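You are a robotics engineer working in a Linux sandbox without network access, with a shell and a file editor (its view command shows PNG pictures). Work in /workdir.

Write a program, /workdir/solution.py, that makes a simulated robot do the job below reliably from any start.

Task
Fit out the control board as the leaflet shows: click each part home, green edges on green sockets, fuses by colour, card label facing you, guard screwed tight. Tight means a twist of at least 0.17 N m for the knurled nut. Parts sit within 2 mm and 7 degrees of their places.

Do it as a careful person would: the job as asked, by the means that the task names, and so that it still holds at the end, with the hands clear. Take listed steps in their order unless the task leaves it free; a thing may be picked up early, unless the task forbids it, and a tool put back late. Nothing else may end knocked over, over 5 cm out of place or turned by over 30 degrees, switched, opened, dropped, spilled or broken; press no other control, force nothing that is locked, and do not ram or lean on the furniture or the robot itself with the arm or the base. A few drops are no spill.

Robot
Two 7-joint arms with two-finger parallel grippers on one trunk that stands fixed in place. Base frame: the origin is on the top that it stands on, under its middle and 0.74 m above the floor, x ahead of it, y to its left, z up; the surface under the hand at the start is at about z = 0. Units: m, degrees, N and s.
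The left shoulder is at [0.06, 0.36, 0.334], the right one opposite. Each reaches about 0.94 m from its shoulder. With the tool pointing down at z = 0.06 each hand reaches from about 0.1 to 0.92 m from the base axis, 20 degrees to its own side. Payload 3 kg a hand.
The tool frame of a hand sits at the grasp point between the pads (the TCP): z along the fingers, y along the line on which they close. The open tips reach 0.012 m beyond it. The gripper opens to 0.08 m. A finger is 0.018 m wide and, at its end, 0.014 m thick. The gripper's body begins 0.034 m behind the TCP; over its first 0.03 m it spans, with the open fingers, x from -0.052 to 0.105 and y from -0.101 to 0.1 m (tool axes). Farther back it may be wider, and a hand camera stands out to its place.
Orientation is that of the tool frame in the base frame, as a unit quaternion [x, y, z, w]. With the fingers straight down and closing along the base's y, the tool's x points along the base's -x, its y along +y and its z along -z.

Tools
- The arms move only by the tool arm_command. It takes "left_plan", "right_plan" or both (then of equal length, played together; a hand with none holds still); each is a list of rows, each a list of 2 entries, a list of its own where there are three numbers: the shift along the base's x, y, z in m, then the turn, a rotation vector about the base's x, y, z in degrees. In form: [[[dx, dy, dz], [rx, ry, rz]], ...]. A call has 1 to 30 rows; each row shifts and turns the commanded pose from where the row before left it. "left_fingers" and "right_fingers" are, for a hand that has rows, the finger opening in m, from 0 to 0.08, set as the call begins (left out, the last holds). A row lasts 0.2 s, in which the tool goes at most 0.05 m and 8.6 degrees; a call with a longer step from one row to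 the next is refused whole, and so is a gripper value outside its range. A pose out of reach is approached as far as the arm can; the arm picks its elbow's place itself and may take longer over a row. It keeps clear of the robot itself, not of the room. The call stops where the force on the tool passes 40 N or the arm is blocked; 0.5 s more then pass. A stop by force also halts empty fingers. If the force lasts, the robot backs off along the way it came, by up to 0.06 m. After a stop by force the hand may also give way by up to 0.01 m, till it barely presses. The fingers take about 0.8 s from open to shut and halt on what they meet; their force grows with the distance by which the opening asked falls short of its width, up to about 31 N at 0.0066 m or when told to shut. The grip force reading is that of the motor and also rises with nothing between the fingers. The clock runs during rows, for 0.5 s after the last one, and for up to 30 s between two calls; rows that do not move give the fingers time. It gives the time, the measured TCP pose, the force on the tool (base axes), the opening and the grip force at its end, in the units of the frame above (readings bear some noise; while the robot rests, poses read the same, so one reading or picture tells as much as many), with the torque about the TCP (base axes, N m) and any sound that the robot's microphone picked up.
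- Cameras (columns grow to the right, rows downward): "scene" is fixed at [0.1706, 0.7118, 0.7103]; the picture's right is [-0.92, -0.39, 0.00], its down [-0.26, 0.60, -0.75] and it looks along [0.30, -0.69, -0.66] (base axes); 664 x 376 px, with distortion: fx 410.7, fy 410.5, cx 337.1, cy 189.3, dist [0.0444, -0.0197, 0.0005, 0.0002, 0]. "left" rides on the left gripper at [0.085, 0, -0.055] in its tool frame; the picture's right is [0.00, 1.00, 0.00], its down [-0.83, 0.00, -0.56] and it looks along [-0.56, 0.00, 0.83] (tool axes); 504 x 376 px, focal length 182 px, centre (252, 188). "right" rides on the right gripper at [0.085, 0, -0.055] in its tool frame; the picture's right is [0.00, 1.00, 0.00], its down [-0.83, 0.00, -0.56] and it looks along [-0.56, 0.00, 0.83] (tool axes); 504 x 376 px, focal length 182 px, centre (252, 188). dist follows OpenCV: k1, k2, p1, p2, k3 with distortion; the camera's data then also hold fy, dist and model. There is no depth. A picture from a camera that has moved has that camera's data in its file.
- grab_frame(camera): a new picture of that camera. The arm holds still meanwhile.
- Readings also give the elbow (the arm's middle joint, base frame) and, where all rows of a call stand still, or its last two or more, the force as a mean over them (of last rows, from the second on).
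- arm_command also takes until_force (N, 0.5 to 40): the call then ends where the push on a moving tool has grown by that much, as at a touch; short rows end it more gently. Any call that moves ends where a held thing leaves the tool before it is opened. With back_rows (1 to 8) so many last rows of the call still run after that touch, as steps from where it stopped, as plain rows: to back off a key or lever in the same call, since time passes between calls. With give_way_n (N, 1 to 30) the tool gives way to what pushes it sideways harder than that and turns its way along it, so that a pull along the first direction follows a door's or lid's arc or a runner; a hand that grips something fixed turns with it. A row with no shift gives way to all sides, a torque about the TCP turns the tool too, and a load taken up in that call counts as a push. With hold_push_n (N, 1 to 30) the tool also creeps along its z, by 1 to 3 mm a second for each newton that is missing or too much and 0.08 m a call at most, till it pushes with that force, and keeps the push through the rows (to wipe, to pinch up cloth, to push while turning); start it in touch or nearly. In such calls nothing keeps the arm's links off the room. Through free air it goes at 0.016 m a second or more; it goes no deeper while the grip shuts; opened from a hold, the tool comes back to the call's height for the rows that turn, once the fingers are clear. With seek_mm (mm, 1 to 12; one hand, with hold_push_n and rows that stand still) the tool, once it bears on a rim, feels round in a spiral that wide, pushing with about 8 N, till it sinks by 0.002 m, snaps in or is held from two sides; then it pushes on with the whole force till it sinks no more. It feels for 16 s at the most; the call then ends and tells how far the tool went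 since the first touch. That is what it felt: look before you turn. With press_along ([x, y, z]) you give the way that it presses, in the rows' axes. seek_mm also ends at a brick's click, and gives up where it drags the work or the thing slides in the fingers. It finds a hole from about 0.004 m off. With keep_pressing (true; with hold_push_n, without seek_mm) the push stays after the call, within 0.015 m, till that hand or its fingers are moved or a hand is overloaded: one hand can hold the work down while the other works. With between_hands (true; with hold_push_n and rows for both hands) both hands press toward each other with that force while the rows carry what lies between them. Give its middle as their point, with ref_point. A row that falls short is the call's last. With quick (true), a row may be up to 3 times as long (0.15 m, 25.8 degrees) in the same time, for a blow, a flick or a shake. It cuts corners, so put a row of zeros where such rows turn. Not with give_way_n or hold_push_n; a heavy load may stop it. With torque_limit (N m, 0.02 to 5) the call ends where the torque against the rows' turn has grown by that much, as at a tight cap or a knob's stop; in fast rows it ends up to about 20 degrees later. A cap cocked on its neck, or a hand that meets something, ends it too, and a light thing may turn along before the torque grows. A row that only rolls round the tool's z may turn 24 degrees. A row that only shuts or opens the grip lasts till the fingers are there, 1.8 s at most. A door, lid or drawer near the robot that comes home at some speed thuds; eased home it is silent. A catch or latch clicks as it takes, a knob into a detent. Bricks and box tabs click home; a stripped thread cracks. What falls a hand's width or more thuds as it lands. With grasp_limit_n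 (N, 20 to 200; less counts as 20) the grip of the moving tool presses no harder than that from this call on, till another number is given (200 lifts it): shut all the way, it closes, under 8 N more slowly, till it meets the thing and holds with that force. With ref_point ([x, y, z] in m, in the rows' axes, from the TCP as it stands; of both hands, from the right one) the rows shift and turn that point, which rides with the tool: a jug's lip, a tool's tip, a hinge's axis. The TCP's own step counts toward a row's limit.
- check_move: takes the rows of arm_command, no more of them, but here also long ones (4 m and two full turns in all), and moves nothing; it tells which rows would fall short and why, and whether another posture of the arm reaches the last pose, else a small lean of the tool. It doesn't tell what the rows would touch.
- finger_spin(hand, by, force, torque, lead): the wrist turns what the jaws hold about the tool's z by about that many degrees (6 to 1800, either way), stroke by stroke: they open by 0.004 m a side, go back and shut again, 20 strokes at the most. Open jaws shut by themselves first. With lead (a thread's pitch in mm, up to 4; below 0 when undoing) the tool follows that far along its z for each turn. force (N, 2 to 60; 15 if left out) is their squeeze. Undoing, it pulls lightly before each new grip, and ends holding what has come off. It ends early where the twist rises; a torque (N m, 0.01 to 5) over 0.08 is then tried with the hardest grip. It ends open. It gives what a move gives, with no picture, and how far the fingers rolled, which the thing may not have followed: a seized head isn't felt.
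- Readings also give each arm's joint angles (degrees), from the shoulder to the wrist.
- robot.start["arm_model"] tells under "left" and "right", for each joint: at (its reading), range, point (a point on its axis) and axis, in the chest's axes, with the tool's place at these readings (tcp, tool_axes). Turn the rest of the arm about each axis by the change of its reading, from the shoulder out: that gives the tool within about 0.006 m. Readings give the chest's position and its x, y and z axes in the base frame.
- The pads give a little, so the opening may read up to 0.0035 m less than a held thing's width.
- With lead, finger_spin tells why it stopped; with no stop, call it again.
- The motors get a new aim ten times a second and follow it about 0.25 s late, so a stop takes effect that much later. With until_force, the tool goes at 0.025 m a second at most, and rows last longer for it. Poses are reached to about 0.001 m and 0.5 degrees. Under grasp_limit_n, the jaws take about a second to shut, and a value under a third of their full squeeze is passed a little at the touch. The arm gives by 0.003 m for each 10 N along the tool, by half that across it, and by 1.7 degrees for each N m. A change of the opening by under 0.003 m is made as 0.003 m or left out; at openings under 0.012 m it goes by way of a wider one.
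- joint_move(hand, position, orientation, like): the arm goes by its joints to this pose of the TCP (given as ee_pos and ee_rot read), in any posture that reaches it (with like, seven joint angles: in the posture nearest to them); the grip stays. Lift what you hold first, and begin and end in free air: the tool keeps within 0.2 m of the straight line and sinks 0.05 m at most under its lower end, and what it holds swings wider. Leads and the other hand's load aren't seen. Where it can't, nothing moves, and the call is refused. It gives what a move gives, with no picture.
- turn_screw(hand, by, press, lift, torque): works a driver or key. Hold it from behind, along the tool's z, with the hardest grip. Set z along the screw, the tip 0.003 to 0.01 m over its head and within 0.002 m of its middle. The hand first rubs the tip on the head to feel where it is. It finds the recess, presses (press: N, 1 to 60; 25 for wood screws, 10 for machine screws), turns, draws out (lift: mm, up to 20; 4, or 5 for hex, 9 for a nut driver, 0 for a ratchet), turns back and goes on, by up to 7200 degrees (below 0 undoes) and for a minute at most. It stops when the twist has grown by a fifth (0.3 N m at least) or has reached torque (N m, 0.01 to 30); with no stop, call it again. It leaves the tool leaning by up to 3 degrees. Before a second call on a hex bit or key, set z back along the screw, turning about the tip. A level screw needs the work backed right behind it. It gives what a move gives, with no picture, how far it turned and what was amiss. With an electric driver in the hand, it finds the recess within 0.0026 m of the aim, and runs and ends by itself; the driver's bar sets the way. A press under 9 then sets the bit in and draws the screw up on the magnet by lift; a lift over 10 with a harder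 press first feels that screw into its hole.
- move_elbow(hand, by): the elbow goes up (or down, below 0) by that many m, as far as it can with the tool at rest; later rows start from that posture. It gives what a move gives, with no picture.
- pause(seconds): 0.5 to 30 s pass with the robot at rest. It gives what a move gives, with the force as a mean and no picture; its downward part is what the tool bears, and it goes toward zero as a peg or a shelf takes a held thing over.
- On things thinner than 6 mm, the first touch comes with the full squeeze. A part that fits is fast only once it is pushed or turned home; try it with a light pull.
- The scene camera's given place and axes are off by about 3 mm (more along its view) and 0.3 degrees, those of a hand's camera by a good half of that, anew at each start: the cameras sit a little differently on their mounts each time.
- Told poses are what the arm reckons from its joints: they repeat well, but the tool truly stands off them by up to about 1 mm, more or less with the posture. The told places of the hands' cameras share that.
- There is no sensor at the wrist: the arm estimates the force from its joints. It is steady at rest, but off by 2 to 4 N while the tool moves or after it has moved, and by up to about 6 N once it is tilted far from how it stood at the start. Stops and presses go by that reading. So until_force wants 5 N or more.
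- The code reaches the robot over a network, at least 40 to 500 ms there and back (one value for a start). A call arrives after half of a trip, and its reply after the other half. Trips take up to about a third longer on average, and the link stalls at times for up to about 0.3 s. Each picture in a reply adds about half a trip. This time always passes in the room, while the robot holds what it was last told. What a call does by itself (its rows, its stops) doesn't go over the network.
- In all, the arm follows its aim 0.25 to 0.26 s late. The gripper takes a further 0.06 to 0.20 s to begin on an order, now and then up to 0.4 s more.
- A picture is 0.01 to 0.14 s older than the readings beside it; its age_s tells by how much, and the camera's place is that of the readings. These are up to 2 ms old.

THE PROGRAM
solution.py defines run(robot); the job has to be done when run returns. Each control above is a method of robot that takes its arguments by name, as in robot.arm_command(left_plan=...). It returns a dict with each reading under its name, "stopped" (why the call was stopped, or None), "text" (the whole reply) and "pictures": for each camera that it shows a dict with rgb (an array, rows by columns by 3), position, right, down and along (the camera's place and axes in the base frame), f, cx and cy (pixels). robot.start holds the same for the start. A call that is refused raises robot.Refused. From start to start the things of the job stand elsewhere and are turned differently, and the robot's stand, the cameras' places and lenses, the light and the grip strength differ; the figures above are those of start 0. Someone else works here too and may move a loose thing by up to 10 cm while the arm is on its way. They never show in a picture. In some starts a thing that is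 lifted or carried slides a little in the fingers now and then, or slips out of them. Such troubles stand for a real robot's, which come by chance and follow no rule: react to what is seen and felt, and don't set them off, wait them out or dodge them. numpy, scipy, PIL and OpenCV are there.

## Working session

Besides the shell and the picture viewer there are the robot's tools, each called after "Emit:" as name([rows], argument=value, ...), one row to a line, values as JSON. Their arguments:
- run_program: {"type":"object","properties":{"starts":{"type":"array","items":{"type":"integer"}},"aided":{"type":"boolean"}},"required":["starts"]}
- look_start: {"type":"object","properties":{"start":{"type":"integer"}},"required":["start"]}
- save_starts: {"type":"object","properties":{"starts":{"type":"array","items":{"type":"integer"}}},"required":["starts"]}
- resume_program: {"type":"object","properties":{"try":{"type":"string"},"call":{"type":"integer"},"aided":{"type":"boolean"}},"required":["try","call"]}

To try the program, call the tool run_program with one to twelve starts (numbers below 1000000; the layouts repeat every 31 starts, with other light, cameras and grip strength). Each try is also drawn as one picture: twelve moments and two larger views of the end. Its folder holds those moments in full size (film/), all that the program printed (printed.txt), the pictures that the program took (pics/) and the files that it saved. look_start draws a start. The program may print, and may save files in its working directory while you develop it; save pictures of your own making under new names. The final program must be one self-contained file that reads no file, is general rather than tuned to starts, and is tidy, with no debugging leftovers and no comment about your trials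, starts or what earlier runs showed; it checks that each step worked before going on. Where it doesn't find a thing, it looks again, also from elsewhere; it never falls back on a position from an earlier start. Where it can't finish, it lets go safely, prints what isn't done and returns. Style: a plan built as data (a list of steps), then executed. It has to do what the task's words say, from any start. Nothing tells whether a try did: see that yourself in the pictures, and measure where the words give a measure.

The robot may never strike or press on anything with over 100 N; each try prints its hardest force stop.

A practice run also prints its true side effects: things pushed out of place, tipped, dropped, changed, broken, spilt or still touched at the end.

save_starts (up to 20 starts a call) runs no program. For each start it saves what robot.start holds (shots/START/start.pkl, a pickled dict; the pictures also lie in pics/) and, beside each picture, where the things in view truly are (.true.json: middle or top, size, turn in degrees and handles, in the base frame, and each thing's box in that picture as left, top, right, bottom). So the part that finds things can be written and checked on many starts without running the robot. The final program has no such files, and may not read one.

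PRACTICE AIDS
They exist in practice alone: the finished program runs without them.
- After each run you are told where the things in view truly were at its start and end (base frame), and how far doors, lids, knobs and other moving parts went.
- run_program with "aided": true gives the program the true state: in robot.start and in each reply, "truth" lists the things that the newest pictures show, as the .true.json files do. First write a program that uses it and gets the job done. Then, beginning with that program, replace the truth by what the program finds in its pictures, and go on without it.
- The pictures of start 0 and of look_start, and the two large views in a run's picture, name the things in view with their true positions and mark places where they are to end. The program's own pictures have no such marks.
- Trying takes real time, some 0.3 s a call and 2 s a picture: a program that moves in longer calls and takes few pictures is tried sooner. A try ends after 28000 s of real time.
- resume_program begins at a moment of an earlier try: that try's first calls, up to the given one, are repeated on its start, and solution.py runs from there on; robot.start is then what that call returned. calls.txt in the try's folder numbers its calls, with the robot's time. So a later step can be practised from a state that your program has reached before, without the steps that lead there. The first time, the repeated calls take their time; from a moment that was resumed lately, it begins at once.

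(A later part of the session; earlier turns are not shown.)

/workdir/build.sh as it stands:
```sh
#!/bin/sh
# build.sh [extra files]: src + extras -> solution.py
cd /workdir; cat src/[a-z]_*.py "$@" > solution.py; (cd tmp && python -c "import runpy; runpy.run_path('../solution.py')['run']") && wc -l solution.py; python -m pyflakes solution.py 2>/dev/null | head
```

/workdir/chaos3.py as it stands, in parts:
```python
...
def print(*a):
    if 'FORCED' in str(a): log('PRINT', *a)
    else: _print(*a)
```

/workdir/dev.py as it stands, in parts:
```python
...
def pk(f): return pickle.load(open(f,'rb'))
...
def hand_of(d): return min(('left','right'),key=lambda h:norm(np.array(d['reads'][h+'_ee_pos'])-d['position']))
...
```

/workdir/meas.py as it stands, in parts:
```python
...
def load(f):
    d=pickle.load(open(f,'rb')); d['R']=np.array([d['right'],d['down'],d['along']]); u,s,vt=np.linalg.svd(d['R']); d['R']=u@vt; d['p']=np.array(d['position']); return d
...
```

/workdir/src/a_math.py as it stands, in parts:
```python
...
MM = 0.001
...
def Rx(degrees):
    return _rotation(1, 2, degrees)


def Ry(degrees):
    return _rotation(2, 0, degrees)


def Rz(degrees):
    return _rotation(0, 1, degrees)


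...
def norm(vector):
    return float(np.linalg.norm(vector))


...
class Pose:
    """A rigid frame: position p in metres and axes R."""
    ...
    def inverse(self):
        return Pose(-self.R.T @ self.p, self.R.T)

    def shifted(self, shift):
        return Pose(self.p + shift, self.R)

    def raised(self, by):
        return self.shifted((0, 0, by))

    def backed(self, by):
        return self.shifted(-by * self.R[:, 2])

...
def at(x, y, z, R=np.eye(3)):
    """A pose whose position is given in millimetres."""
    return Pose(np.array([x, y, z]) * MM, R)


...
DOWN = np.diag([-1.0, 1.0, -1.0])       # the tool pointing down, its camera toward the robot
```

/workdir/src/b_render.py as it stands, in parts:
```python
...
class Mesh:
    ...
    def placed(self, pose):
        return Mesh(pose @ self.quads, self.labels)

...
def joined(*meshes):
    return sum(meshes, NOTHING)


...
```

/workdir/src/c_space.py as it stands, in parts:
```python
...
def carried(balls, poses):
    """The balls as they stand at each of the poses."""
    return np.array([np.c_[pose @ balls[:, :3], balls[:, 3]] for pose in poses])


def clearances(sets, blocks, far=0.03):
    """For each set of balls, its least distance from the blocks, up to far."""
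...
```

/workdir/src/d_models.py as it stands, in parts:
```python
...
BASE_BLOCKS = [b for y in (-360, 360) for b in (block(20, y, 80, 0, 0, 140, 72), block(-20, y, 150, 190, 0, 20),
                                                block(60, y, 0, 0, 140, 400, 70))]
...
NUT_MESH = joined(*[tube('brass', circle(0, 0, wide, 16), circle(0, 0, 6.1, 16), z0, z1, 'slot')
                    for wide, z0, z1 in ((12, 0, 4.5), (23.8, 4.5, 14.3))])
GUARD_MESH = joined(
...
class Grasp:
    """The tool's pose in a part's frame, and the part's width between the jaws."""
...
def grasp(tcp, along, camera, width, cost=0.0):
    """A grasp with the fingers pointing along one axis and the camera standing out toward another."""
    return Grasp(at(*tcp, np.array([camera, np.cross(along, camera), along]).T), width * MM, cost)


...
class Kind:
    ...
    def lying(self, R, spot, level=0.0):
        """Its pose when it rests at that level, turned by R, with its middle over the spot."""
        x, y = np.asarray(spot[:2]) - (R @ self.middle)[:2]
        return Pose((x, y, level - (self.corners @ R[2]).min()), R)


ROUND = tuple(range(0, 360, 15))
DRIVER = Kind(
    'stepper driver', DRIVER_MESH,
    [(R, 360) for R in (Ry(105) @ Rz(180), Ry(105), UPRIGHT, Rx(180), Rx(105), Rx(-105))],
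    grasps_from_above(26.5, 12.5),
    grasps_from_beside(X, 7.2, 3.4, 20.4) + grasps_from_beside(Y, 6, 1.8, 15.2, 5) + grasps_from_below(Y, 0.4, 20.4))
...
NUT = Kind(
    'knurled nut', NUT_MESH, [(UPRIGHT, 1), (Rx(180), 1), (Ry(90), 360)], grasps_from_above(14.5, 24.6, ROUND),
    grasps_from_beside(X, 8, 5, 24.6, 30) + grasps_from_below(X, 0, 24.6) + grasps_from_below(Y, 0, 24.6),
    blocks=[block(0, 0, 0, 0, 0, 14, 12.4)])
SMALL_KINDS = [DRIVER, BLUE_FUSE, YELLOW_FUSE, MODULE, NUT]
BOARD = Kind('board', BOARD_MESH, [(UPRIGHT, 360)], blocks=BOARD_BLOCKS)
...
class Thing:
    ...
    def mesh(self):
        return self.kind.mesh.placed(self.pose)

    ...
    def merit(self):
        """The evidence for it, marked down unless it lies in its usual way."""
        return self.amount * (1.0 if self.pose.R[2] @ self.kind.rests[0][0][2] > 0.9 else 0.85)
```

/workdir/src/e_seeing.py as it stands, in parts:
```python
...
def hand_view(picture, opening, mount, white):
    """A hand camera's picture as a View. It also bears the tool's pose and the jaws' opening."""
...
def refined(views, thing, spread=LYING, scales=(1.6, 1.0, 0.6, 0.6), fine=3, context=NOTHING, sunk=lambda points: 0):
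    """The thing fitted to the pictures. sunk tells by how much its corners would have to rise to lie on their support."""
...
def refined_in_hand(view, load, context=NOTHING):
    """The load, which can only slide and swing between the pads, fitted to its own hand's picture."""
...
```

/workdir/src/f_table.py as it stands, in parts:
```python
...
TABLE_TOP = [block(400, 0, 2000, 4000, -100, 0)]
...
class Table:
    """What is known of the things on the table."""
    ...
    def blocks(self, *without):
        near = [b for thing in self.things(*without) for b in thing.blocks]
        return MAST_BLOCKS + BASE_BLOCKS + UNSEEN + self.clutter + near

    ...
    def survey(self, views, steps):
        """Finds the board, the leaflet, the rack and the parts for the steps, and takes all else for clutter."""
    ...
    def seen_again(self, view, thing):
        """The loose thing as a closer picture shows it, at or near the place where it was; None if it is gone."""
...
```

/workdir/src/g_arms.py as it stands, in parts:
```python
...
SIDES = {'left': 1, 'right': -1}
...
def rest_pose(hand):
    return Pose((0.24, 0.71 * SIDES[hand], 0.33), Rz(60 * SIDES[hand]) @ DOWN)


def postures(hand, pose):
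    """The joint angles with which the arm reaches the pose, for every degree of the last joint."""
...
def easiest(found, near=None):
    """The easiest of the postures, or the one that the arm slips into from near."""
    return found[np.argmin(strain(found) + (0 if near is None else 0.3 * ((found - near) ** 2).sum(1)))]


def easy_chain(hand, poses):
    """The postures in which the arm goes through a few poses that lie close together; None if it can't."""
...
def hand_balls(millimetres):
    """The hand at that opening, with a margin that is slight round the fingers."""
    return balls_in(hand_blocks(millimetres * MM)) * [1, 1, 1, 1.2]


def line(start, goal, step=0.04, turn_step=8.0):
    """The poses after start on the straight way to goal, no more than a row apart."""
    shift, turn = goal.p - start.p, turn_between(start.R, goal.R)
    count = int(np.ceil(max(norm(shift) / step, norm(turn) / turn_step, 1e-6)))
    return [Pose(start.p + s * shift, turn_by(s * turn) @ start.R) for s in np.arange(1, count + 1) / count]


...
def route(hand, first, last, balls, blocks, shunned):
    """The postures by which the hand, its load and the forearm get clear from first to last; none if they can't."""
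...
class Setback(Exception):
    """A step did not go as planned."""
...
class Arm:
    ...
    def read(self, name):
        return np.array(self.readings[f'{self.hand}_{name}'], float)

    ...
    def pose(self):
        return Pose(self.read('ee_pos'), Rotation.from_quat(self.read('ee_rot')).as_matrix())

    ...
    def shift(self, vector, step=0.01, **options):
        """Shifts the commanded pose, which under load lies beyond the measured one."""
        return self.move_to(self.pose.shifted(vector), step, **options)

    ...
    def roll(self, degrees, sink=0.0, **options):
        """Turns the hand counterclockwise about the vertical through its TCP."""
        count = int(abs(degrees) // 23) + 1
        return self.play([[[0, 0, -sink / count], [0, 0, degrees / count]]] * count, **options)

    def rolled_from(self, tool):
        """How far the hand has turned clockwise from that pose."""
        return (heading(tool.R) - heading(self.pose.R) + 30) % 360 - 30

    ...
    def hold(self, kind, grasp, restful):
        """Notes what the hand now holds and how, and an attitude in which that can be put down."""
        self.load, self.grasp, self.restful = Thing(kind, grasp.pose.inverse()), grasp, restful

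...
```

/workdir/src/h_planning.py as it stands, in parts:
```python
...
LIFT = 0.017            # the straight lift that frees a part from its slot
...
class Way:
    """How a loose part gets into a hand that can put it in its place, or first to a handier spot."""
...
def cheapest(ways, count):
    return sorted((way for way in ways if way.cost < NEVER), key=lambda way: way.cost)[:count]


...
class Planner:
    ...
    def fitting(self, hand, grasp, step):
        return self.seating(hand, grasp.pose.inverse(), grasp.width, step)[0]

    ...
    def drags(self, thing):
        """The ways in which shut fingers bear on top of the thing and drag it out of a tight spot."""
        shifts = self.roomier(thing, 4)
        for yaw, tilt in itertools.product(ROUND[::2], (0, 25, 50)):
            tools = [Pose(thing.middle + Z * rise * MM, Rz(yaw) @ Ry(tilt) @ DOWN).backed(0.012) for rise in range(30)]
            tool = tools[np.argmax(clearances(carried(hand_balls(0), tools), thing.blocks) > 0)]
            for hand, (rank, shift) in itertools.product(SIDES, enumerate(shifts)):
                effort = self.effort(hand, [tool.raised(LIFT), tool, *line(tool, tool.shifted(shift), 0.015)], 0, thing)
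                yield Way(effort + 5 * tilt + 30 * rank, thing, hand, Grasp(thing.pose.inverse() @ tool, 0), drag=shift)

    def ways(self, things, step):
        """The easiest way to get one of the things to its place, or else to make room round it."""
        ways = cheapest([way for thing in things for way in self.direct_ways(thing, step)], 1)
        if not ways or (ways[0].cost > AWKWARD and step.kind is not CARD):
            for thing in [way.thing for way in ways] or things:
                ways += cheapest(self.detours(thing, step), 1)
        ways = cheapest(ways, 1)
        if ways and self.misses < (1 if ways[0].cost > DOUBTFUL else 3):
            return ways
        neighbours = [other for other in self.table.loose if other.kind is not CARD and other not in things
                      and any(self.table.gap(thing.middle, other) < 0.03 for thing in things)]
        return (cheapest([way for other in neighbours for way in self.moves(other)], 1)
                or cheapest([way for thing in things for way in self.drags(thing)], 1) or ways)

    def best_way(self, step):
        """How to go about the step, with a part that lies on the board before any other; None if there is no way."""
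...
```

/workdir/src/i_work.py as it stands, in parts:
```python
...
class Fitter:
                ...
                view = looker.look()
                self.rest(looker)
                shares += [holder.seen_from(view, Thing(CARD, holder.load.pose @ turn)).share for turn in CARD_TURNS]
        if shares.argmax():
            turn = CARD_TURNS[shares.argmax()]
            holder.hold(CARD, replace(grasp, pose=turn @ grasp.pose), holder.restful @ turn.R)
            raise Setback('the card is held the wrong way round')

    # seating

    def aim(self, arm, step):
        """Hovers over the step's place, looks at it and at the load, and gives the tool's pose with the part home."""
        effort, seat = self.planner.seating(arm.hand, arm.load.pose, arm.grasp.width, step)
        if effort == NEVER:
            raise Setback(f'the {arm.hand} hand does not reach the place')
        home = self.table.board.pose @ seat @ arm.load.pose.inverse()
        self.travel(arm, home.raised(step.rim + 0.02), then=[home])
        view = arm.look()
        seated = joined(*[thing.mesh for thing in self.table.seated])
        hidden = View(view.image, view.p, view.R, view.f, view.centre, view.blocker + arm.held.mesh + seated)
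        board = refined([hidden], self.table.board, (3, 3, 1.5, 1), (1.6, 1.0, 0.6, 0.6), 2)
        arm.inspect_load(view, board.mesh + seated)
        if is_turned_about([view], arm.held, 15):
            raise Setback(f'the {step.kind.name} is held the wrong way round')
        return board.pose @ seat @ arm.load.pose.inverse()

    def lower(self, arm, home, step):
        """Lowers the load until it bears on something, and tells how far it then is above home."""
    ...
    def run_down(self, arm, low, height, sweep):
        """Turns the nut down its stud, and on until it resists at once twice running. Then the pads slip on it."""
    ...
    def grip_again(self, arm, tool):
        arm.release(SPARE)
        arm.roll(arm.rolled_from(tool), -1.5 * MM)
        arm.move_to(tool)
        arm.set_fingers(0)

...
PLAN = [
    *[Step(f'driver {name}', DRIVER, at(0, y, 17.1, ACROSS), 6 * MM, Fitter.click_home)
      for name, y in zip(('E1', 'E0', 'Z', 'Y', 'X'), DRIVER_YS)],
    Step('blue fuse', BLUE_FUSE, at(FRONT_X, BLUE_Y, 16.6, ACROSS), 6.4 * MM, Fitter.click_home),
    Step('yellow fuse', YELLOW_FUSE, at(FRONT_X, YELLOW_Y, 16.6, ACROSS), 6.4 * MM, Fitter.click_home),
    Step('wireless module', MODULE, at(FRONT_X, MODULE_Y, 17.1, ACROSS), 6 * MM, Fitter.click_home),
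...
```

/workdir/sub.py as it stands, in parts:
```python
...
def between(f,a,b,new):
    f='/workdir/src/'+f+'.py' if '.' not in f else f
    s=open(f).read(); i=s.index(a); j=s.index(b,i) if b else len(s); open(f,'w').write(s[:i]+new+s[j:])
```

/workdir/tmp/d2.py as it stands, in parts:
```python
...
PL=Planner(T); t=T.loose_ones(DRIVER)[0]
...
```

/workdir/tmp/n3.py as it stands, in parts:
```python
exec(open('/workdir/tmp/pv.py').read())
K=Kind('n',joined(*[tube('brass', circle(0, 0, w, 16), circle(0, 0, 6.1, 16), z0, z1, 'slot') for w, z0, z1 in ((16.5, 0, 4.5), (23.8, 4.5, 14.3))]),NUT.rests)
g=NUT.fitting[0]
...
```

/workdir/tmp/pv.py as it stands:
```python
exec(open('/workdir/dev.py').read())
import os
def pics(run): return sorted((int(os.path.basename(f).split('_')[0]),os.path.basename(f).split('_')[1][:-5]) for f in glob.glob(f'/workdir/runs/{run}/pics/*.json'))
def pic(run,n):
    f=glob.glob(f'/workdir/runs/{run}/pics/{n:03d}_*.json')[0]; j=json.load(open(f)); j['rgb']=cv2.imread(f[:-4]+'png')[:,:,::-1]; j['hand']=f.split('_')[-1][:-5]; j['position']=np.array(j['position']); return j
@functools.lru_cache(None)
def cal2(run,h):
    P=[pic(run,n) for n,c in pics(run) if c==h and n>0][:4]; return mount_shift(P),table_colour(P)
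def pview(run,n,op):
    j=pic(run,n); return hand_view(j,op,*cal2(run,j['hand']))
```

Emit:
run_program(starts=[394], aided=true)

```text
start 394: the program ran to its end; ended at 39 s after 33 calls; force stops 0; side effects: none; picture: runs/053_start394/film.png
truly, at the start (base frame, m): driver guard middle [0.472, -0.062, 0.005], turned -69.0 degrees; stepper driver middle [0.182, 0.32, 0.008], turned 41.0 degrees; stepper driver middle [0.166, 0.226, 0.008], turned 110.0 degrees; stepper driver middle [0.427, 0.187, 0.008], turned -141.0 degrees; stepper driver middle [0.192, 0.133, 0.008], turned 168.0 degrees; stepper driver middle [0.387, 0.433, 0.008], turned -43.0 degrees; fuse middle [0.195, -0.128, 0.002], turned -118.0 degrees; fuse middle [0.314, 0.023, 0.002], turned 51.0 degrees; wireless module middle [0.211, 0.419, 0.007], turned -116.0 degrees; knurled nut middle [0.495, 0.175, 0.007], turned -88.0 degrees; leaflet middle [0.632, 0.286, 0.133], turned -87.0 degrees
truly, at the end (base frame, m): driver guard middle [0.472, -0.062, 0.005], turned -69.0 degrees; stepper driver middle [0.182, 0.32, 0.008], turned 41.0 degrees; stepper driver middle [0.166, 0.226, 0.008], turned 110.0 degrees; stepper driver middle [0.192, 0.133, 0.008], turned 168.0 degrees; fuse middle [0.195, -0.128, 0.002], turned -118.0 degrees; fuse middle [0.314, 0.023, 0.002], turned 51.0 degrees; wireless module middle [0.211, 0.419, 0.007], turned -116.0 degrees; memory card middle [0.257, -0.142, 0.021], turned -91.0 degrees; knurled nut middle [0.081, 0.092, 0.007], turned 132.0 degrees; knurled nut middle [0.495, 0.175, 0.007], turned -88.0 degrees; cross brace middle [0.35, -0.655, 0.005], turned -82.0 degrees; sun gear middle [0.35, -0.765, 0.034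], turned -80.0 degrees
30 55 0.032 back 12 gap 23  None
30 55 0.032 back 8 gap 20  None
30 55 0.032 back 4 gap 17  None
30 55 0.032 back 0 gap 13  None
30 55 0.032 back -4 gap 10  row 1 (row 1: the arm would meet the robot's body; short by 0.007 m and 0.0 degrees; no clear posture reaches the last pose from here; it does with the tool turned by [0.
30 55 0.032 back -8 gap 7  row 1 (row 1: the arm would meet the robot's body; short by 0.011 m and 0.0 degrees; no clear posture reaches the last pose from here; it does with the tool turned by [0.
30 55 0.032 back -14! gap 2 right hand would fall short: row 1 (row 1: the arm would meet the robot's body; short by 0.016 m and 0.0 degrees; no clear posture reaches the last pose from here; it does with the tool turned by [0.0, 12.0, 9.0] degrees about the base axes) row 1 (row 1: the arm would meet the robot's body; short by 0.016 m and 0.0 degrees; no clear posture reaches the last pose from here; it does with the tool turned by [0.
got [ 1.3 -1.1  2. ] [-22.1  19.5  -7.3 165.5   2.7  50.3  -3.4] None
30 60 0.0 back 12 gap 30  None
30 60 0.0 back 8 gap 30  None
30 60 0.0 back 4 gap 28  None
30 60 0.0 back 0 gap 24  None
30 60 0.0 back -4 gap 20  None
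30 60 0.0 back -8 gap 17  None
30 60 0.0 back -14! gap 12 right hand would fall short: row 1 (row 1: the arm would meet the robot's body; short by 0.004 m and 0.0 degrees; no clear posture reaches the last pose from here; it does with the tool turned by [1.0, 12.0, 9.0] degrees about the base axes) row 1 (row 1: the arm would meet the robot's body; short by 0.004 m and 0.0 degrees; no clear posture reaches the last pose from here; it does with the tool turned by [1.
got [-3.2  0.3 -2.1] [-24.1  21.9  -6.  162.9   1.9  55.4  -2.9] None
the right hand does not get to [ 0.17 -0.46  0.06]
the right hand does not get to [ 0.18 -0.46  0.05]
```

```bash
cd /workdir && grep -h "run_down " runs/04*/log.txt | awk '{print $7}' | sed 's/\].*//' | sort -n | tr '\n' ' '; echo; grep -l "knurled nut.*up\[.* -1\.\]" runs/*/log.txt; grep -H "knurled nut.*up\[.* -1\. *\]" runs/0[34]*/log.txt | cut -c1-230 | head -20; cat chaos3.py; grep -h "  load \[" runs/048*/log.txt | wc -l
```

```text
69.5 69.5 69.6 69.6 69.7 69.8 69.8 69.9 69.9 69.9 69.9 70.0 70.1 70.1 70.1 70.1 70.1 70.2 70.2 70.3 70.3 70.3 70.4 70.4 70.4 70.4 70.4 70.4 70.4 70.4 70.4 70.5 70.5 70.5 70.5 70.5 70.5 70.5 70.5 70.5 70.5 70.5 70.5 70.6 70.6 70.6 70.6 70.7 70.7 70.7 70.7 70.7 70.7 70.7 70.7 70.8 70.8 70.8 70.8 70.8 70.8 70.9 70.9 70.9 71.0 71.0 71.0 71.0 71.0 71.1 71.1 71.1 71.1 71.1 71.1 71.2 71.2 71.3 71.3 71.4 71.5 71.5 71.9 73.1 
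runs/027_start64/log.txt
runs/035_start244/log.txt
runs/039_start270/log.txt
runs/042_start307/log.txt
runs/046_start348/log.txt
runs/046_start361/log.txt
runs/048_start426/log.txt
runs/035_start244/log.txt: 807 1631.2     look_again = knurled nut[434.7 -201.7 7.4]h-7 up[ 0.  0. -1.] s0.62 cpu 0.8
runs/035_start244/log.txt: 807 1631.2    best_way = Way(210 left knurled nut[434.7 -201.7 7.4]h-7 up[ 0.  0. -1.] s0.62 w24.6 meet [440.0 -225.5 130.0]y-0 l-90,0 aside None) cpu 59.2
runs/035_start244/log.txt: 807 1631.2    take left knurled nut[434.7 -201.7 7.4]h-7 up[ 0.  0. -1.] s0.62 .
runs/035_start244/log.txt: 810 1667.5     look_again left knurled nut[434.7 -201.7 7.4]h-7 up[ 0.  0. -1.] s0.62
runs/035_start244/log.txt: 811 1667.5     look_again = knurled nut[435.7 -201.1 7.5]h-12 up[ 0.  0. -1.] s0.44 cpu 0.8
runs/035_start244/log.txt: 812 1671.0     reach_in left [435.7 -201.1 14.7]y-102 l-0,0 knurled nut[435.7 -201.1 7.5]h-12 up[ 0.  0. -1.] s0.44
runs/035_start244/log.txt: 815 1678.5    pass_on left Way(210 left knurled nut[434.7 -201.7 7.4]h-7 up[ 0.  0. -1.] s0.62 w24.6 meet [440.0 -225.5 130.0]y-0 l-90,0 aside None)
runs/039_start270/log.txt:1193 2073.0     found knurled nut[150.9 38.4 7.2]h3 up[ 0.  0. -1.] s0.70
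runs/039_start270/log.txt:1193 2073.0    best_way = Way(301 left knurled nut[150.9 38.4 7.2]h3 up[ 0.  0. -1.] s0.70 w24.6 meet [432.8 172.6 130.0]y120 l-78,-45 aside None) cpu 21.8
runs/039_start270/log.txt:1193 2073.0    take left knurled nut[150.9 38.4 7.2]h3 up[ 0.  0. -1.] s0.70 .
runs/039_start270/log.txt:1197 2111.6     look_again left knurled nut[150.9 38.4 7.2]h3 up[ 0.  0. -1.] s0.70
runs/039_start270/log.txt:1198 2111.6     look_again = knurled nut[151.8 37.9 7.3]h3 up[ 0.  0. -1.] s0.56 cpu 1.0
runs/039_start270/log.txt:1199 2114.2     reach_in left [151.8 37.9 14.5]y-177 l-0,-0 knurled nut[151.8 37.9 7.3]h3 up[ 0.  0. -1.] s0.56
runs/039_start270/log.txt:1202 2121.0    pass_on left Way(301 left knurled nut[150.9 38.4 7.2]h3 up[ 0.  0. -1.] s0.70 w24.6 meet [432.8 172.6 130.0]y120 l-78,-45 aside None)
runs/042_start307/log.txt:1560 3308.8     look_again = knurled nut[288.7 -83.9 7.2]h-5 up[ 0.  0. -1.] s0.51 cpu 0.8
runs/042_start307/log.txt:1560 3308.8    best_way = Way(213 left knurled nut[288.7 -83.9 7.2]h-5 up[ 0.  0. -1.] s0.51 w24.6 meet [440.0 254.5 130.0]y-30 l-90,0 aside None sp12 drag None) cpu 53.6
runs/042_start307/log.txt:1560 3308.8    take left knurled nut[288.7 -83.9 7.2]h-5 up[ 0.  0. -1.] s0.51 .
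runs/042_start307/log.txt:1562 3340.8     look_again left knurled nut[288.7 -83.9 7.2]h-5 up[ 0.  0. -1.] s0.51
runs/042_start307/log.txt:1563 3340.8     look_again = knurled nut[288.8 -83.8 7.3]h-1 up[ 0.  0. -1.] s0.53 cpu 0.7
runs/042_start307/log.txt:1564 3343.8     reach_in left [288.8 -83.8 14.4]y179 l-0,0 knurled nut[288.8 -83.8 7.3]h-1 up[ 0.  0. -1.] s0.53

# ================= forced drops (development only)
import random
_rng = random.Random()
_C = dict(mode=None, wanted=[])
_carry = Fitter.carry_out
TRIES = 6
def _carry_out(self, step, wanted):
    _C['mode'] = _rng.choice(['board', 'far', 'far', 'far', 'near']) if _rng.random() < (0.25 if step.kind is GUARD else 0.42) else None
    if not _carry(self, step, wanted): print('FAILED', step.name); return step.kind is not GUARD
    return True
Fitter.carry_out = _carry_out
def _drop(arm):
    _C['mode'] = None; name = arm.load.kind.name; arm.load = None
    arm.set_fingers(arm.opening + 0.01); log('DROP', name); arm.set_fingers(0)
    raise Lost('FORCED')
_travel = Fitter.travel
def _travel2(self, arm, *a, **k):
    if arm.load and _C['mode'] in ('far', 'near'):
        b = self.table.board.pose.p
        for _ in range(40):
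            p = np.array([_rng.uniform(0.17, 0.58), b[1] * 0.5 + _rng.uniform(-0.40, 0.40), 0.09])
            if _C['mode'] == 'near' or arm.load.kind is GUARD:
                t = _rng.choice([self.table.board, self.table.rack or self.table.board] + self.table.loose_ones(GUARD)); p = np.r_[t.middle[:2] + [_rng.uniform(-0.04, 0.04), _rng.uniform(-0.06, 0.06)], 0.11 if t is self.table.board else 0.075]
            goal = Pose(p, arm.pose.R)
            if self.planner.effort(arm.hand, [goal], 0.06) < 600 and clearances(carried(arm.balls(), [goal]), self.table.blocks())[0] > 0.015:
                with contextlib.suppress(Unreachable): _travel(self, arm, goal)
                break
        _drop(arm)
    return _travel(self, arm, *a, **k)
Fitter.travel = _travel2
_aim = Fitter.aim
def _aim2(self, arm, step):
    r = _aim(self, arm, step)
    if _C['mode'] == 'board':
        if _rng.random() < 0.6: arm.move_to(r.raised(step.rim + 0.006))
        _drop(arm)
    return r
Fitter.aim = _aim2
_print = print
def print(*a):
    if 'FORCED' in str(a): log('PRINT', *a)
    else: _print(*a)
194
```

```bash
cd /workdir && cat sub.py; python - <<'EOF'
def sub(f,a,b):
    s=open('src/'+f).read(); assert s.count(a)==1,(f,a,s.count(a)); open('src/'+f,'w').write(s.replace(a,b))
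sub('d_models.py',"((12, 0, 4.5), (23.8, 4.5, 14.3))","((16.5, 0, 4.5), (23.8, 4.5, 14.3))")
sub('d_models.py',"SMALL_KINDS = [","NUT_OVER = at(0, 0, 14.3, Rx(180))      # turns a nut over, so that its collar is on top\nSMALL_KINDS = [")
sub('d_models.py','''        """The evidence for it, marked down unless it lies in its usual way."""
        return self.amount * (1.0 if self.pose.R[2] @ self.kind.rests[0][0][2] > 0.9 else 0.85)''',
'''        """The evidence for it, marked down unless it lies in its usual way, which for a nut is on either face."""
        usual = self.pose.R[2] @ self.kind.rests[0][0][2]
        return self.amount * (1.0 if (abs(usual) if self.kind is NUT else usual) > 0.9 else 0.85)''')
sub('h_planning.py',"itertools.product(ROUND[::2], (0, 25, 50))","itertools.product(ROUND[::2], (0, 25, 50, 60))")
sub('i_work.py','''            raise Setback(f'the {step.kind.name} is held the wrong way round')
        return board''','''            raise Setback(f'the {step.kind.name} is held the wrong way round')
        if step.kind is NUT:
            self.check_collar(arm, view, board.mesh + seated)
        return board''')
sub('i_work.py','''    # seating

''','''    def check_collar(self, arm, view, context):
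        """Makes sure from the hand's own picture that it holds a nut with the collar down."""
        over = refined_in_hand(view, Thing(NUT, arm.grasp.pose.inverse() @ NUT_OVER), context)
        if over.amount > 0.9 * arm.load.amount > 0:
            arm.hold(NUT, replace(arm.grasp, pose=NUT_OVER @ arm.grasp.pose), NUT_OVER.R)
            raise Setback('the nut is held upside down')

    # seating

''')
sub('i_work.py','''        arm.load = None
        try:
            self.run_down(''','''        arm.load, seat = None, seat.raised(max(step.seat.p[2] + 0.5 * MM - seat.p[2], 0))     # the fingertips pass over the guard
        try:
            self.run_down(''')
sub('i_work.py','''        arm.roll(arm.rolled_from(tool), -1.5 * MM)
''','''        arm.shift(Z * 3 * MM)
        arm.roll(arm.rolled_from(tool))
''')
EOF
cat > tmp/n4.py <<'EOF'
exec(open('/workdir/tmp/pv.py').read())
import re
g=NUT.fitting[0]
for run in ['035_start244','039_start270','042_start307','046_start348','046_start361','048_start426']+[os.path.basename(r) for r in sorted(glob.glob('runs/048_*'))]:
    L=open(f'runs/{run}/log.txt').read().split('\n')
    for i,l in enumerate(L):
        tab='look_again = knurled' in l; hand=' aim = ' in l and any(re.search('aim \w+ \w+ nut',x) for x in L[max(i-22,0):i])
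        if not(tab or hand): continue
        n=int(l.split()[0]); d=pk(f'runs/{run}/p{n:04d}.pkl'); h=hand_of(d); v=hand_view(d,d['reads'][h+'_opening'],*cal2(run,h))
        if tab:
            spot=np.array(list(map(float,re.search(r'nut\[(.*?)\]',l)[1].split())))*MM
            if spot[2]>0.009: continue
            a=[refined([v],Thing(NUT,NUT.lying(R,spot))) for R in (UPRIGHT,Rx(180))]
        else:
            spot=v.tool.p; a=[refined_in_hand(v,Thing(NUT,g.pose.inverse()@t)) for t in (Pose(),NUT_OVER)]
        t=min(d['truth'],key=lambda t:norm(t['centre']-spot)) if d.get('truth') else {}
        print(run,n,'table' if tab else 'hand ',f'{a[1].amount/a[0].amount:.2f} s{a[0].share:.2f} {a[1].share:.2f}',t.get('name'),t.get('tilt'),re.findall(r'up\[.*?\]',l),flush=True)
EOF
(timeout 400 ./py tmp/n4.py > tmp/n4.out 2>&1 &) ; cat > solution.py <<'EOF'
def run(robot):
    print(robot.start['text'][:1500])
EOF
```

```text
def sub(f,a,b,n=1):
    f='/workdir/src/'+f+'.py' if '.' not in f else f
    s=open(f).read(); assert s.count(a)>=1,(f,a); open(f,'w').write(s.replace(a,b) if n==0 else s.replace(a,b,n))
def between(f,a,b,new):
    f='/workdir/src/'+f+'.py' if '.' not in f else f
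    s=open(f).read(); i=s.index(a); j=s.index(b,i) if b else len(s); open(f,'w').write(s[:i]+new+s[j:])
```

Emit:
resume_program(try="051_start372", call=674, aided=true)

```text
start 372: the program ran to its end; ended at 1304 s after 0 calls; force stops 1, the hardest at 179 N; side effects: cb guard is still touched; picture: runs/054_start372/film.png
truly, at the start (base frame, m): driver guard middle [0.534, -0.148, 0.005], turned 5.0 degrees; stepper driver middle [0.401, 0.289, 0.008], turned -91.0 degrees; stepper driver middle [0.383, 0.353, 0.008], turned 113.0 degrees; stepper driver middle [0.43, 0.171, 0.008], turned 175.0 degrees; stepper driver middle [0.236, 0.236, 0.008], turned -89.0 degrees; stepper driver middle [0.323, 0.319, 0.008], turned 119.0 degrees; fuse middle [0.355, -0.09, 0.002], turned -111.0 degrees; fuse middle [0.307, -0.068, 0.002], turned -103.0 degrees; wireless module middle [0.442, 0.042, 0.007], turned 81.0 degrees; knurled nut middle [0.344, -0.144, 0.007], turned -158.0 degrees; knurled nut middle [0.417, -0.062, 0.007], turned 137.0 degrees; leaflet middle [0.607, 0.19, 0.133], turned -99.0 degrees; slot rack middle [0.237, -0.12, 0.009], turned -80.0 degrees
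truly, at the end (base frame, m): driver guard middle [0.343, 0.09, 0.051], turned 90.0 degrees; stepper driver middle [0.343, 0.062, 0.029], turned -90.0 degrees; stepper driver middle [0.343, 0.118, 0.029], turned -90.0 degrees; stepper driver middle [0.343, 0.034, 0.029], turned -90.0 degrees; stepper driver middle [0.343, 0.09, 0.029], turned -90.0 degrees; stepper driver middle [0.343, 0.146, 0.029], turned -90.0 degrees; fuse middle [0.285, 0.162, 0.026], turned 90.0 degrees; fuse middle [0.285, 0.128, 0.026], turned 90.0 degrees; wireless module middle [0.285, 0.082, 0.024], turned -92.0 degrees; memory card middle [0.285, 0.028, 0.03], turned -90.0 degrees; knurled nut middle [0.343, 0.005, 0.064], turned -136.0 degrees; slot rack middle [0.239, -0.12, 0.009], turned -80.0 degrees; leaflet middle [0.607, 0.19, 0.133], turned -99.0 degrees; ring gear middle [0.185, -0.8, 0.008], turned -90.0 degrees; cross brace middle [0.35, -0.755, 0.005], turned -82.0 degrees; sun gear middle [0.35, -0.865, 0.034], turned -80.0 degrees
clock: 1304.0
left_ee_pos: [0.3499, 0.0082, 0.0677]
left_ee_rot: [0.973, 0.231, -0.002, -0.003]
left_contact_force: [-0.2, -1.8, -0.3]
left_wrist_torque: [0.17, -0.04, -0.06]
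left_opening: 0.0369
left_grip_force: 0.1
left_joint angles: [6.9, 22.2, 37.9, 143.0, -35.6, 23.6, -77.3]
left_elbow: [0.2321, 0.288, 0.6019]
right_ee_pos: [0.2401, -0.7096, 0.3299]
right_ee_rot: [0.498, 0.867, 0.002, 0.0]
right_contact_force: [-2.0, 1.2, 0.3]
right_wrist_torque: [-0.01, -0.18, 0.02]
right_opening: 0.0802
right_grip_force: 0.1
right_joint angles: [-52.2, -27.3, -9.9, 146.2, -5.0, 61.0, 1.2]
right_elbow: [0.0039, -0.3109, 0.6519]
left joints allow a turn about the tool's z of: [150.0, -270.0]
chest position: [0.0, -0.0, 0.334]
chest axes: [[1.0, 0.0, 0.0], [0.0, 1.0, 0.0], [0.0, 0.0, 1.0]]
stops so far: 1, the hardest at 179 N
stopped in row 6 (left hand): the force on the tool passed its limit at 179 N (the readings are from after the stop); the commanded pose is now the measured one
```

```bash
cd /workdir && ./build.sh; cat tmp/n4.out | cut -c5-90
```

```text
2351 solution.py
kdir/tmp/n4.py:7: SyntaxWarning: invalid escape sequence '\w'
b='look_again = knurled' in l; hand=' aim = ' in l and any(re.search('aim \w+ \w+ nut'
start244 630 table 0.61 s0.56 0.36 knurled nut 0 ['up[0. 0. 1.]']
start244 639 hand  0.39 s0.71 0.28 knurled nut 1 []
start244 734 table 0.66 s0.85 0.58 knurled nut 0 ['up[0. 0. 1.]']
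start244 754 table 0.63 s0.64 0.42 knurled nut 0 ['up[0. 0. 1.]']
start244 807 table 1.49 s0.39 0.61 None None ['up[ 0.  0. -1.]']
start244 811 table 2.12 s0.34 0.74 None None ['up[ 0.  0. -1.]']
start244 837 hand  0.45 s0.26 0.12 knurled nut 0 []
start270 1040 table 0.66 s0.62 0.42 knurled nut 0 ['up[0. 0. 1.]']
start270 1050 hand  0.42 s0.62 0.24 knurled nut 1 []
start270 1144 table 0.61 s0.74 0.48 knurled nut 0 ['up[0. 0. 1.]']
start270 1198 table 1.90 s0.38 0.73 None None ['up[ 0.  0. -1.]']
start270 1226 hand  0.43 s0.76 0.39 knurled nut 0 []
start270 1247 hand  0.36 s0.83 0.40 knurled nut 5 []
start307 1495 table 0.69 s0.57 0.41 knurled nut 0 ['up[0. 0. 1.]']
start307 1560 table 1.74 s0.34 0.61 knurled nut 180 ['up[ 0.  0. -1.]']
start307 1563 table 2.03 s0.34 0.70 knurled nut 180 ['up[ 0.  0. -1.]']
start307 1607 table 1.83 s0.29 0.54 knurled nut 180 ['up[ 0.  0. -1.]']
start307 1659 table 1.82 s0.30 0.56 knurled nut 180 ['up[ 0.  0. -1.]']
start307 1687 hand  0.39 s0.53 0.24 knurled nut 2 []
start307 1784 table 0.66 s0.67 0.46 knurled nut 0 ['up[0. 0. 1.]']
start307 1806 table 0.69 s0.71 0.50 knurled nut 0 ['up[0. 0. 1.]']
start307 1817 hand  0.34 s0.67 0.23 knurled nut 0 []
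start348 1365 table 0.60 s0.76 0.48 knurled nut 0 ['up[0. 0. 1.]']
start348 1425 table 2.16 s0.36 0.79 None None ['up[ 0.  0. -1.]']
start348 1452 table 1.39 s0.32 0.46 knurled nut 180 ['up[ 0.  0. -1.]']
start348 1497 table 1.29 s0.37 0.48 knurled nut 180 ['up[ 0.  0. -1.]']
start348 1523 hand  0.28 s0.61 0.19 knurled nut 1 []
start348 1620 table 0.68 s0.78 0.56 knurled nut 0 ['up[0. 0. 1.]']
start348 1686 table 1.81 s0.38 0.72 None None ['up[ 0.  0. -1.]']
start348 1717 hand  0.44 s0.75 0.42 knurled nut 0 []
start361 884 table 0.84 s0.51 0.44 knurled nut 0 ['up[0. 0. 1.]']
start361 957 table 0.56 s0.75 0.45 knurled nut 0 ['up[0. 0. 1.]']
start361 964 hand  0.42 s0.74 0.30 knurled nut 1 []
start361 1063 table 1.59 s0.39 0.63 knurled nut 180 ['up[ 0.  0. -1.]']
start361 1069 table 1.57 s0.25 0.41 knurled nut 180 ['up[ 0.  0. -1.]']
start361 1113 table 2.22 s0.31 0.70 knurled nut 180 ['up[ 0.  0. -1.]']
start361 1161 table 2.22 s0.32 0.73 knurled nut 180 ['up[ 0.  0. -1.]']
start361 1209 table 1.54 s0.23 0.38 knurled nut 180 ['up[ 0.  0. -1.]']
start361 1250 table 1.28 s0.32 0.43 None None ['up[ 0.  0. -1.]']
start361 1292 table 1.49 s0.29 0.44 knurled nut 180 ['up[ 0.  0. -1.]']
start426 576 table 0.77 s0.54 0.45 knurled nut 0 ['up[0. 0. 1.]']
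start426 634 table 1.48 s0.39 0.60 knurled nut 180 ['up[ 0.  0. -1.]']
start426 639 table 0.71 s0.57 0.45 knurled nut 0 ['up[0. 0. 1.]']
start426 648 hand  0.28 s0.63 0.18 knurled nut 0 []
start426 741 table 1.41 s0.41 0.60 knurled nut 180 ['up[ 0.  0. -1.]']
start426 769 hand  0.46 s0.58 0.26 knurled nut 1 []
start413 834 table 0.61 s0.72 0.46 knurled nut 0 ['up[0. 0. 1.]']
start413 845 hand  0.35 s0.67 0.24 knurled nut 0 []
start413 937 table 0.26 s0.45 0.13 knurled nut 0 ['up[0. 0. 1.]']
start413 955 table 0.67 s0.56 0.39 knurled nut 0 ['up[0. 0. 1.]']
start413 963 hand  0.54 s0.48 0.29 knurled nut 1 []
start415 554 table 0.82 s0.51 0.44 knurled nut 0 ['up[0. 0. 1.]']
start415 565 hand  0.35 s0.62 0.25 knurled nut 0 []
start415 658 table 0.49 s0.90 0.47 knurled nut 0 ['up[0. 0. 1.]']
start415 666 hand  0.54 s0.50 0.28 knurled nut 1 []
start416 650 table 0.41 s0.91 0.39 knurled nut 0 ['up[0. 0. 1.]']
start416 659 hand  0.31 s0.46 0.15 knurled nut 1 []
start416 751 table 0.57 s0.71 0.45 knurled nut 0 ['up[0. 0. 1.]']
start416 775 table 0.68 s0.63 0.45 knurled nut 0 ['up[0. 0. 1.]']
start416 786 hand  0.46 s0.64 0.32 knurled nut 1 []
start419 542 table 0.94 s0.40 0.39 knurled nut 0 ['up[0. 0. 1.]']
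start419 554 hand  0.29 s0.66 0.21 knurled nut 1 []
start419 652 table 0.69 s0.87 0.62 knurled nut 0 ['up[0. 0. 1.]']
start419 675 table 0.43 s0.91 0.42 knurled nut 0 ['up[0. 0. 1.]']
start419 791 hand  0.50 s0.74 0.45 knurled nut 2 []
start425 766 table 0.67 s0.60 0.42 knurled nut 0 ['up[0. 0. 1.]']
start425 777 hand  0.38 s0.65 0.29 knurled nut 1 []
start425 872 table 0.64 s0.74 0.50 knurled nut 0 ['up[0. 0. 1.]']
start425 880 hand  0.46 s0.76 0.42 knurled nut 0 []
start426 576 table 0.77 s0.54 0.45 knurled nut 0 ['up[0. 0. 1.]']
start426 634 table 1.48 s0.39 0.60 knurled nut 180 ['up[ 0.  0. -1.]']
start426 639 table 0.71 s0.57 0.45 knurled nut 0 ['up[0. 0. 1.]']
start426 648 hand  0.28 s0.63 0.18 knurled nut 0 []
start426 741 table 1.41 s0.41 0.60 knurled nut 180 ['up[ 0.  0. -1.]']
start426 769 hand  0.46 s0.58 0.26 knurled nut 1 []
start429 496 table 0.66 s0.53 0.36 knurled nut 0 ['up[0. 0. 1.]']
start429 503 hand  1.00 s0.49 0.44 knurled nut 1 []
start429 605 table 0.55 s0.74 0.43 knurled nut 0 ['up[0. 0. 1.]']
start429 614 hand  0.50 s0.35 0.17 knurled nut 1 []
start430 602 table 0.64 s0.76 0.50 knurled nut 0 ['up[0. 0. 1.]']
start430 611 hand  0.40 s0.64 0.28 knurled nut 0 []
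start430 708 table 0.66 s0.87 0.60 knurled nut 0 ['up[0. 0. 1.]']
start430 730 table 0.83 s0.47 0.40 knurled nut 0 ['up[0. 0. 1.]']
start430 741 hand  0.36 s0.63 0.24 knurled nut 0 []
start433 1011 table 0.46 s0.83 0.40 knurled nut 0 ['up[0. 0. 1.]']
start433 1019 hand  0.42 s0.55 0.22 knurled nut 0 []
start433 1114 table 0.66 s0.79 0.55 knurled nut 0 ['up[0. 0. 1.]']
start433 1137 table 0.73 s0.57 0.43 knurled nut 0 ['up[0. 0. 1.]']
start433 1199 table 0.62 s0.63 0.42 knurled nut 0 ['up[0. 0. 1.]']
start433 1207 hand  0.64 s0.49 0.32 knurled nut 1 []
```

```bash
cd /workdir && python - <<'EOF'
exec(open('sub.py').read())
sub('i_work',"if over.amount > 0.9 * arm.load.amount > 0:","if over.share > arm.load.share:")
sub('i_work',"""        arm.load, seat = None, seat.raised(max(step.seat.p[2] + 0.5 * MM - seat.p[2], 0))     # the fingertips pass over the guard
""","""        arm.load = None
        seat = seat.raised(max(step.seat.p[2] + 0.5 * MM - seat.p[2], 0))       # so that the fingertips clear the guard
""")
between('h_planning',"        for yaw, tilt in itertools.product(ROUND[::2], (0, 25, 50, 60)):","    def ways(self",'''        for yaw, (tilt, short) in itertools.product(ROUND[::2], ((0, 0), (25, 0), (50, 0), (60, 0), (62, 5))):
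            spot = thing.middle + Rz(yaw) @ X * short * MM
            tools = [Pose(spot + Z * rise * MM, Rz(yaw) @ Ry(tilt) @ DOWN).backed(0.012) for rise in range(30)]
            tool = tools[np.argmax(clearances(carried(hand_balls(0), tools), thing.blocks) > 0)]
            for hand, (rank, shift) in itertools.product(SIDES, enumerate(shifts)):
                effort = self.effort(hand, [tool.raised(LIFT), tool, *line(tool, tool.shifted(shift), 0.015)], 0, thing)
                cost = effort + 5 * tilt + 60 * short + 30 * rank
                yield Way(cost, thing, hand, Grasp(thing.pose.inverse() @ tool, 0), drag=shift)

''')
EOF
cat > tmp/n5.py <<'EOF'
exec(open('/workdir/tmp/pv.py').read())
g=NUT.fitting[0]
def ctx(B): return BOARD.mesh.placed(B)+joined(*[s.kind.mesh.placed(B@s.seat) for s in PLAN[:10]])
def both(v,c): return [(round(float(f.share),2),round(float(f.amount),1)) for t in (Pose(),NUT_OVER) for f in [refined_in_hand(v,Thing(NUT,g.pose.inverse()@t),c)]]
for n in (632,639,653,661,675,682): print(n,both(pview('051_start372',n,0.0225),ctx(Pose(*pk('tmp/b372.pkl')))),flush=True)
run='048_start429'; d=pk(f'runs/{run}/p0503.pkl'); h=hand_of(d); v=hand_view(d,d['reads'][h+'_opening'],*cal2(run,h))
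c=[t['centre'] for t in d['truth'] if t['name']=='driver guard'][0]
print('429',both(v,ctx(Pose((c[0],c[1],0)))))
run='051_start372'
P=[(n,c) for n,c in pics(run) if n>0]
T=Table(); T.survey([pview(run,n,0.08) for n,c in P[:8]],PLAN)
T.seated=[Thing(s.kind,T.board.pose@s.seat) for s in PLAN[:10]]
T.survey([pview(run,n,0.08) for n,c in P if 578<=n<=614],PLAN[10:])
for t in T.loose: print(t.kind.name,t.middle,t.pose.R[2],t.share)
t=min(T.loose,key=lambda t:norm(t.middle-(.416,-.098,0)))
for R in (UPRIGHT,Rx(180)):
    t.pose=NUT.lying(R,t.middle); s=T.seen_again(pview(run,625,0.0366),t); print('again',s.middle,s.pose.R[2],s.share,s.amount)
EOF
cat > tmp/d4.py <<'EOF'
__name__='x'
exec(open('/workdir/tmp/d2.py').read())
rest={h:easiest(postures(h,rest_pose(h))) for h in SIDES}
for x,y in ((.145,.416),(.155,.36),(.15,.39),(.12,.44),(.08,.465),(.14,.30),(.10,.265),(.05,.255)):
    t.pose=DRIVER.lying(t.pose.R,(x,y)); t0=time.time()
    ws=cheapest(PL.drags(t),1)
    if not ws: print(x,y,'none'); continue
    w=ws[0]; tool=t.pose@w.grasp.pose; ch=easy_chain(w.hand,[tool.raised(LIFT),tool,tool.shifted(w.drag)])
    r=route(w.hand,rest[w.hand],ch[0],hand_balls(0),T.blocks()+TABLE_TOP,[])
    print(x,y,round(w.cost),w.hand,tool.p,tool.R[:,2],w.drag,'gap',clearances(carried(hand_balls(0),[tool]),BASE_BLOCKS),'route',len(r),round(time.time()-t0),flush=True)
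t.pose=DRIVER.lying(t.pose.R,(.168,.418)); w=PL.best_way(PLAN[4]); tool=t.pose@w.grasp.pose
print('after',w.cost,w.drag,clearances(carried(hand_balls(round(w.grasp.opening/MM)),[tool]),BASE_BLOCKS))
EOF
(timeout 170 ./py tmp/n5.py > tmp/n5.out 2>&1 & timeout 170 ./py tmp/d4.py > tmp/d4.out 2>&1; wait); cat tmp/n5.out tmp/d4.out
```

```text
632 [(0.28, 12.4), (0.39, 16.4)]
639 [(0.29, 17.1), (0.37, 20.8)]
653 [(0.29, 15.6), (0.37, 19.1)]
661 [(0.3, 17.4), (0.36, 20.0)]
675 [(0.28, 14.5), (0.33, 16.7)]
682 [(0.31, 14.7), (0.34, 15.9)]
429 [(0.5, 15.9), (0.43, 15.6)]
knurled nut [ 0.345 -0.144  0.007] [0. 0. 1.] 0.84992564
knurled nut [ 0.417 -0.099  0.007] [ 0.  0. -1.] 0.6846573
again [ 0.416 -0.098  0.007] [ 0.  0. -1.] 0.38232118 6.0742617
again [ 0.416 -0.098  0.007] [ 0.  0. -1.] 0.38669318 6.1487303
0.145 0.416 423 left [0.154 0.421 0.031] [-0.75  -0.433 -0.5  ] [0.025 0.    0.   ] gap [0.024] route 3 4
0.155 0.36 696 left [0.171 0.36  0.031] [-0.883  0.    -0.469] [0.025 0.    0.   ] gap [0.024] route 3 3
0.15 0.39 787 left [0.164 0.398 0.031] [-0.765 -0.441 -0.469] [0.025 0.    0.   ] gap [0.023] route 2 3
0.12 0.44 892 left [0.129 0.445 0.031] [-0.75  -0.433 -0.5  ] [0.025 0.    0.   ] gap [0.017] route 3 5
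0.08 0.465 849 left [0.089 0.47  0.031] [-0.75  -0.433 -0.5  ] [0.008 0.013 0.   ] gap [0.017] route 4 5
0.14 0.3 978 left [0.156 0.3   0.031] [-0.883  0.    -0.469] [0.025 0.    0.   ] gap [0.021] route 3 3
0.1 0.265 468 left [0.105 0.256 0.031] [-0.433  0.75  -0.5  ] [0.04 0.   0.  ] gap [0.025] route 3 4
0.05 0.255 1367 left [0.058 0.241 0.031] [-0.441  0.765 -0.469] [-0.01  -0.039  0.   ] gap [0.012] route 3 3
after 622.3349673750992 None [0.025]
```

```bash
cd /workdir && ./build.sh hook.py
```

```text
2430 solution.py
```

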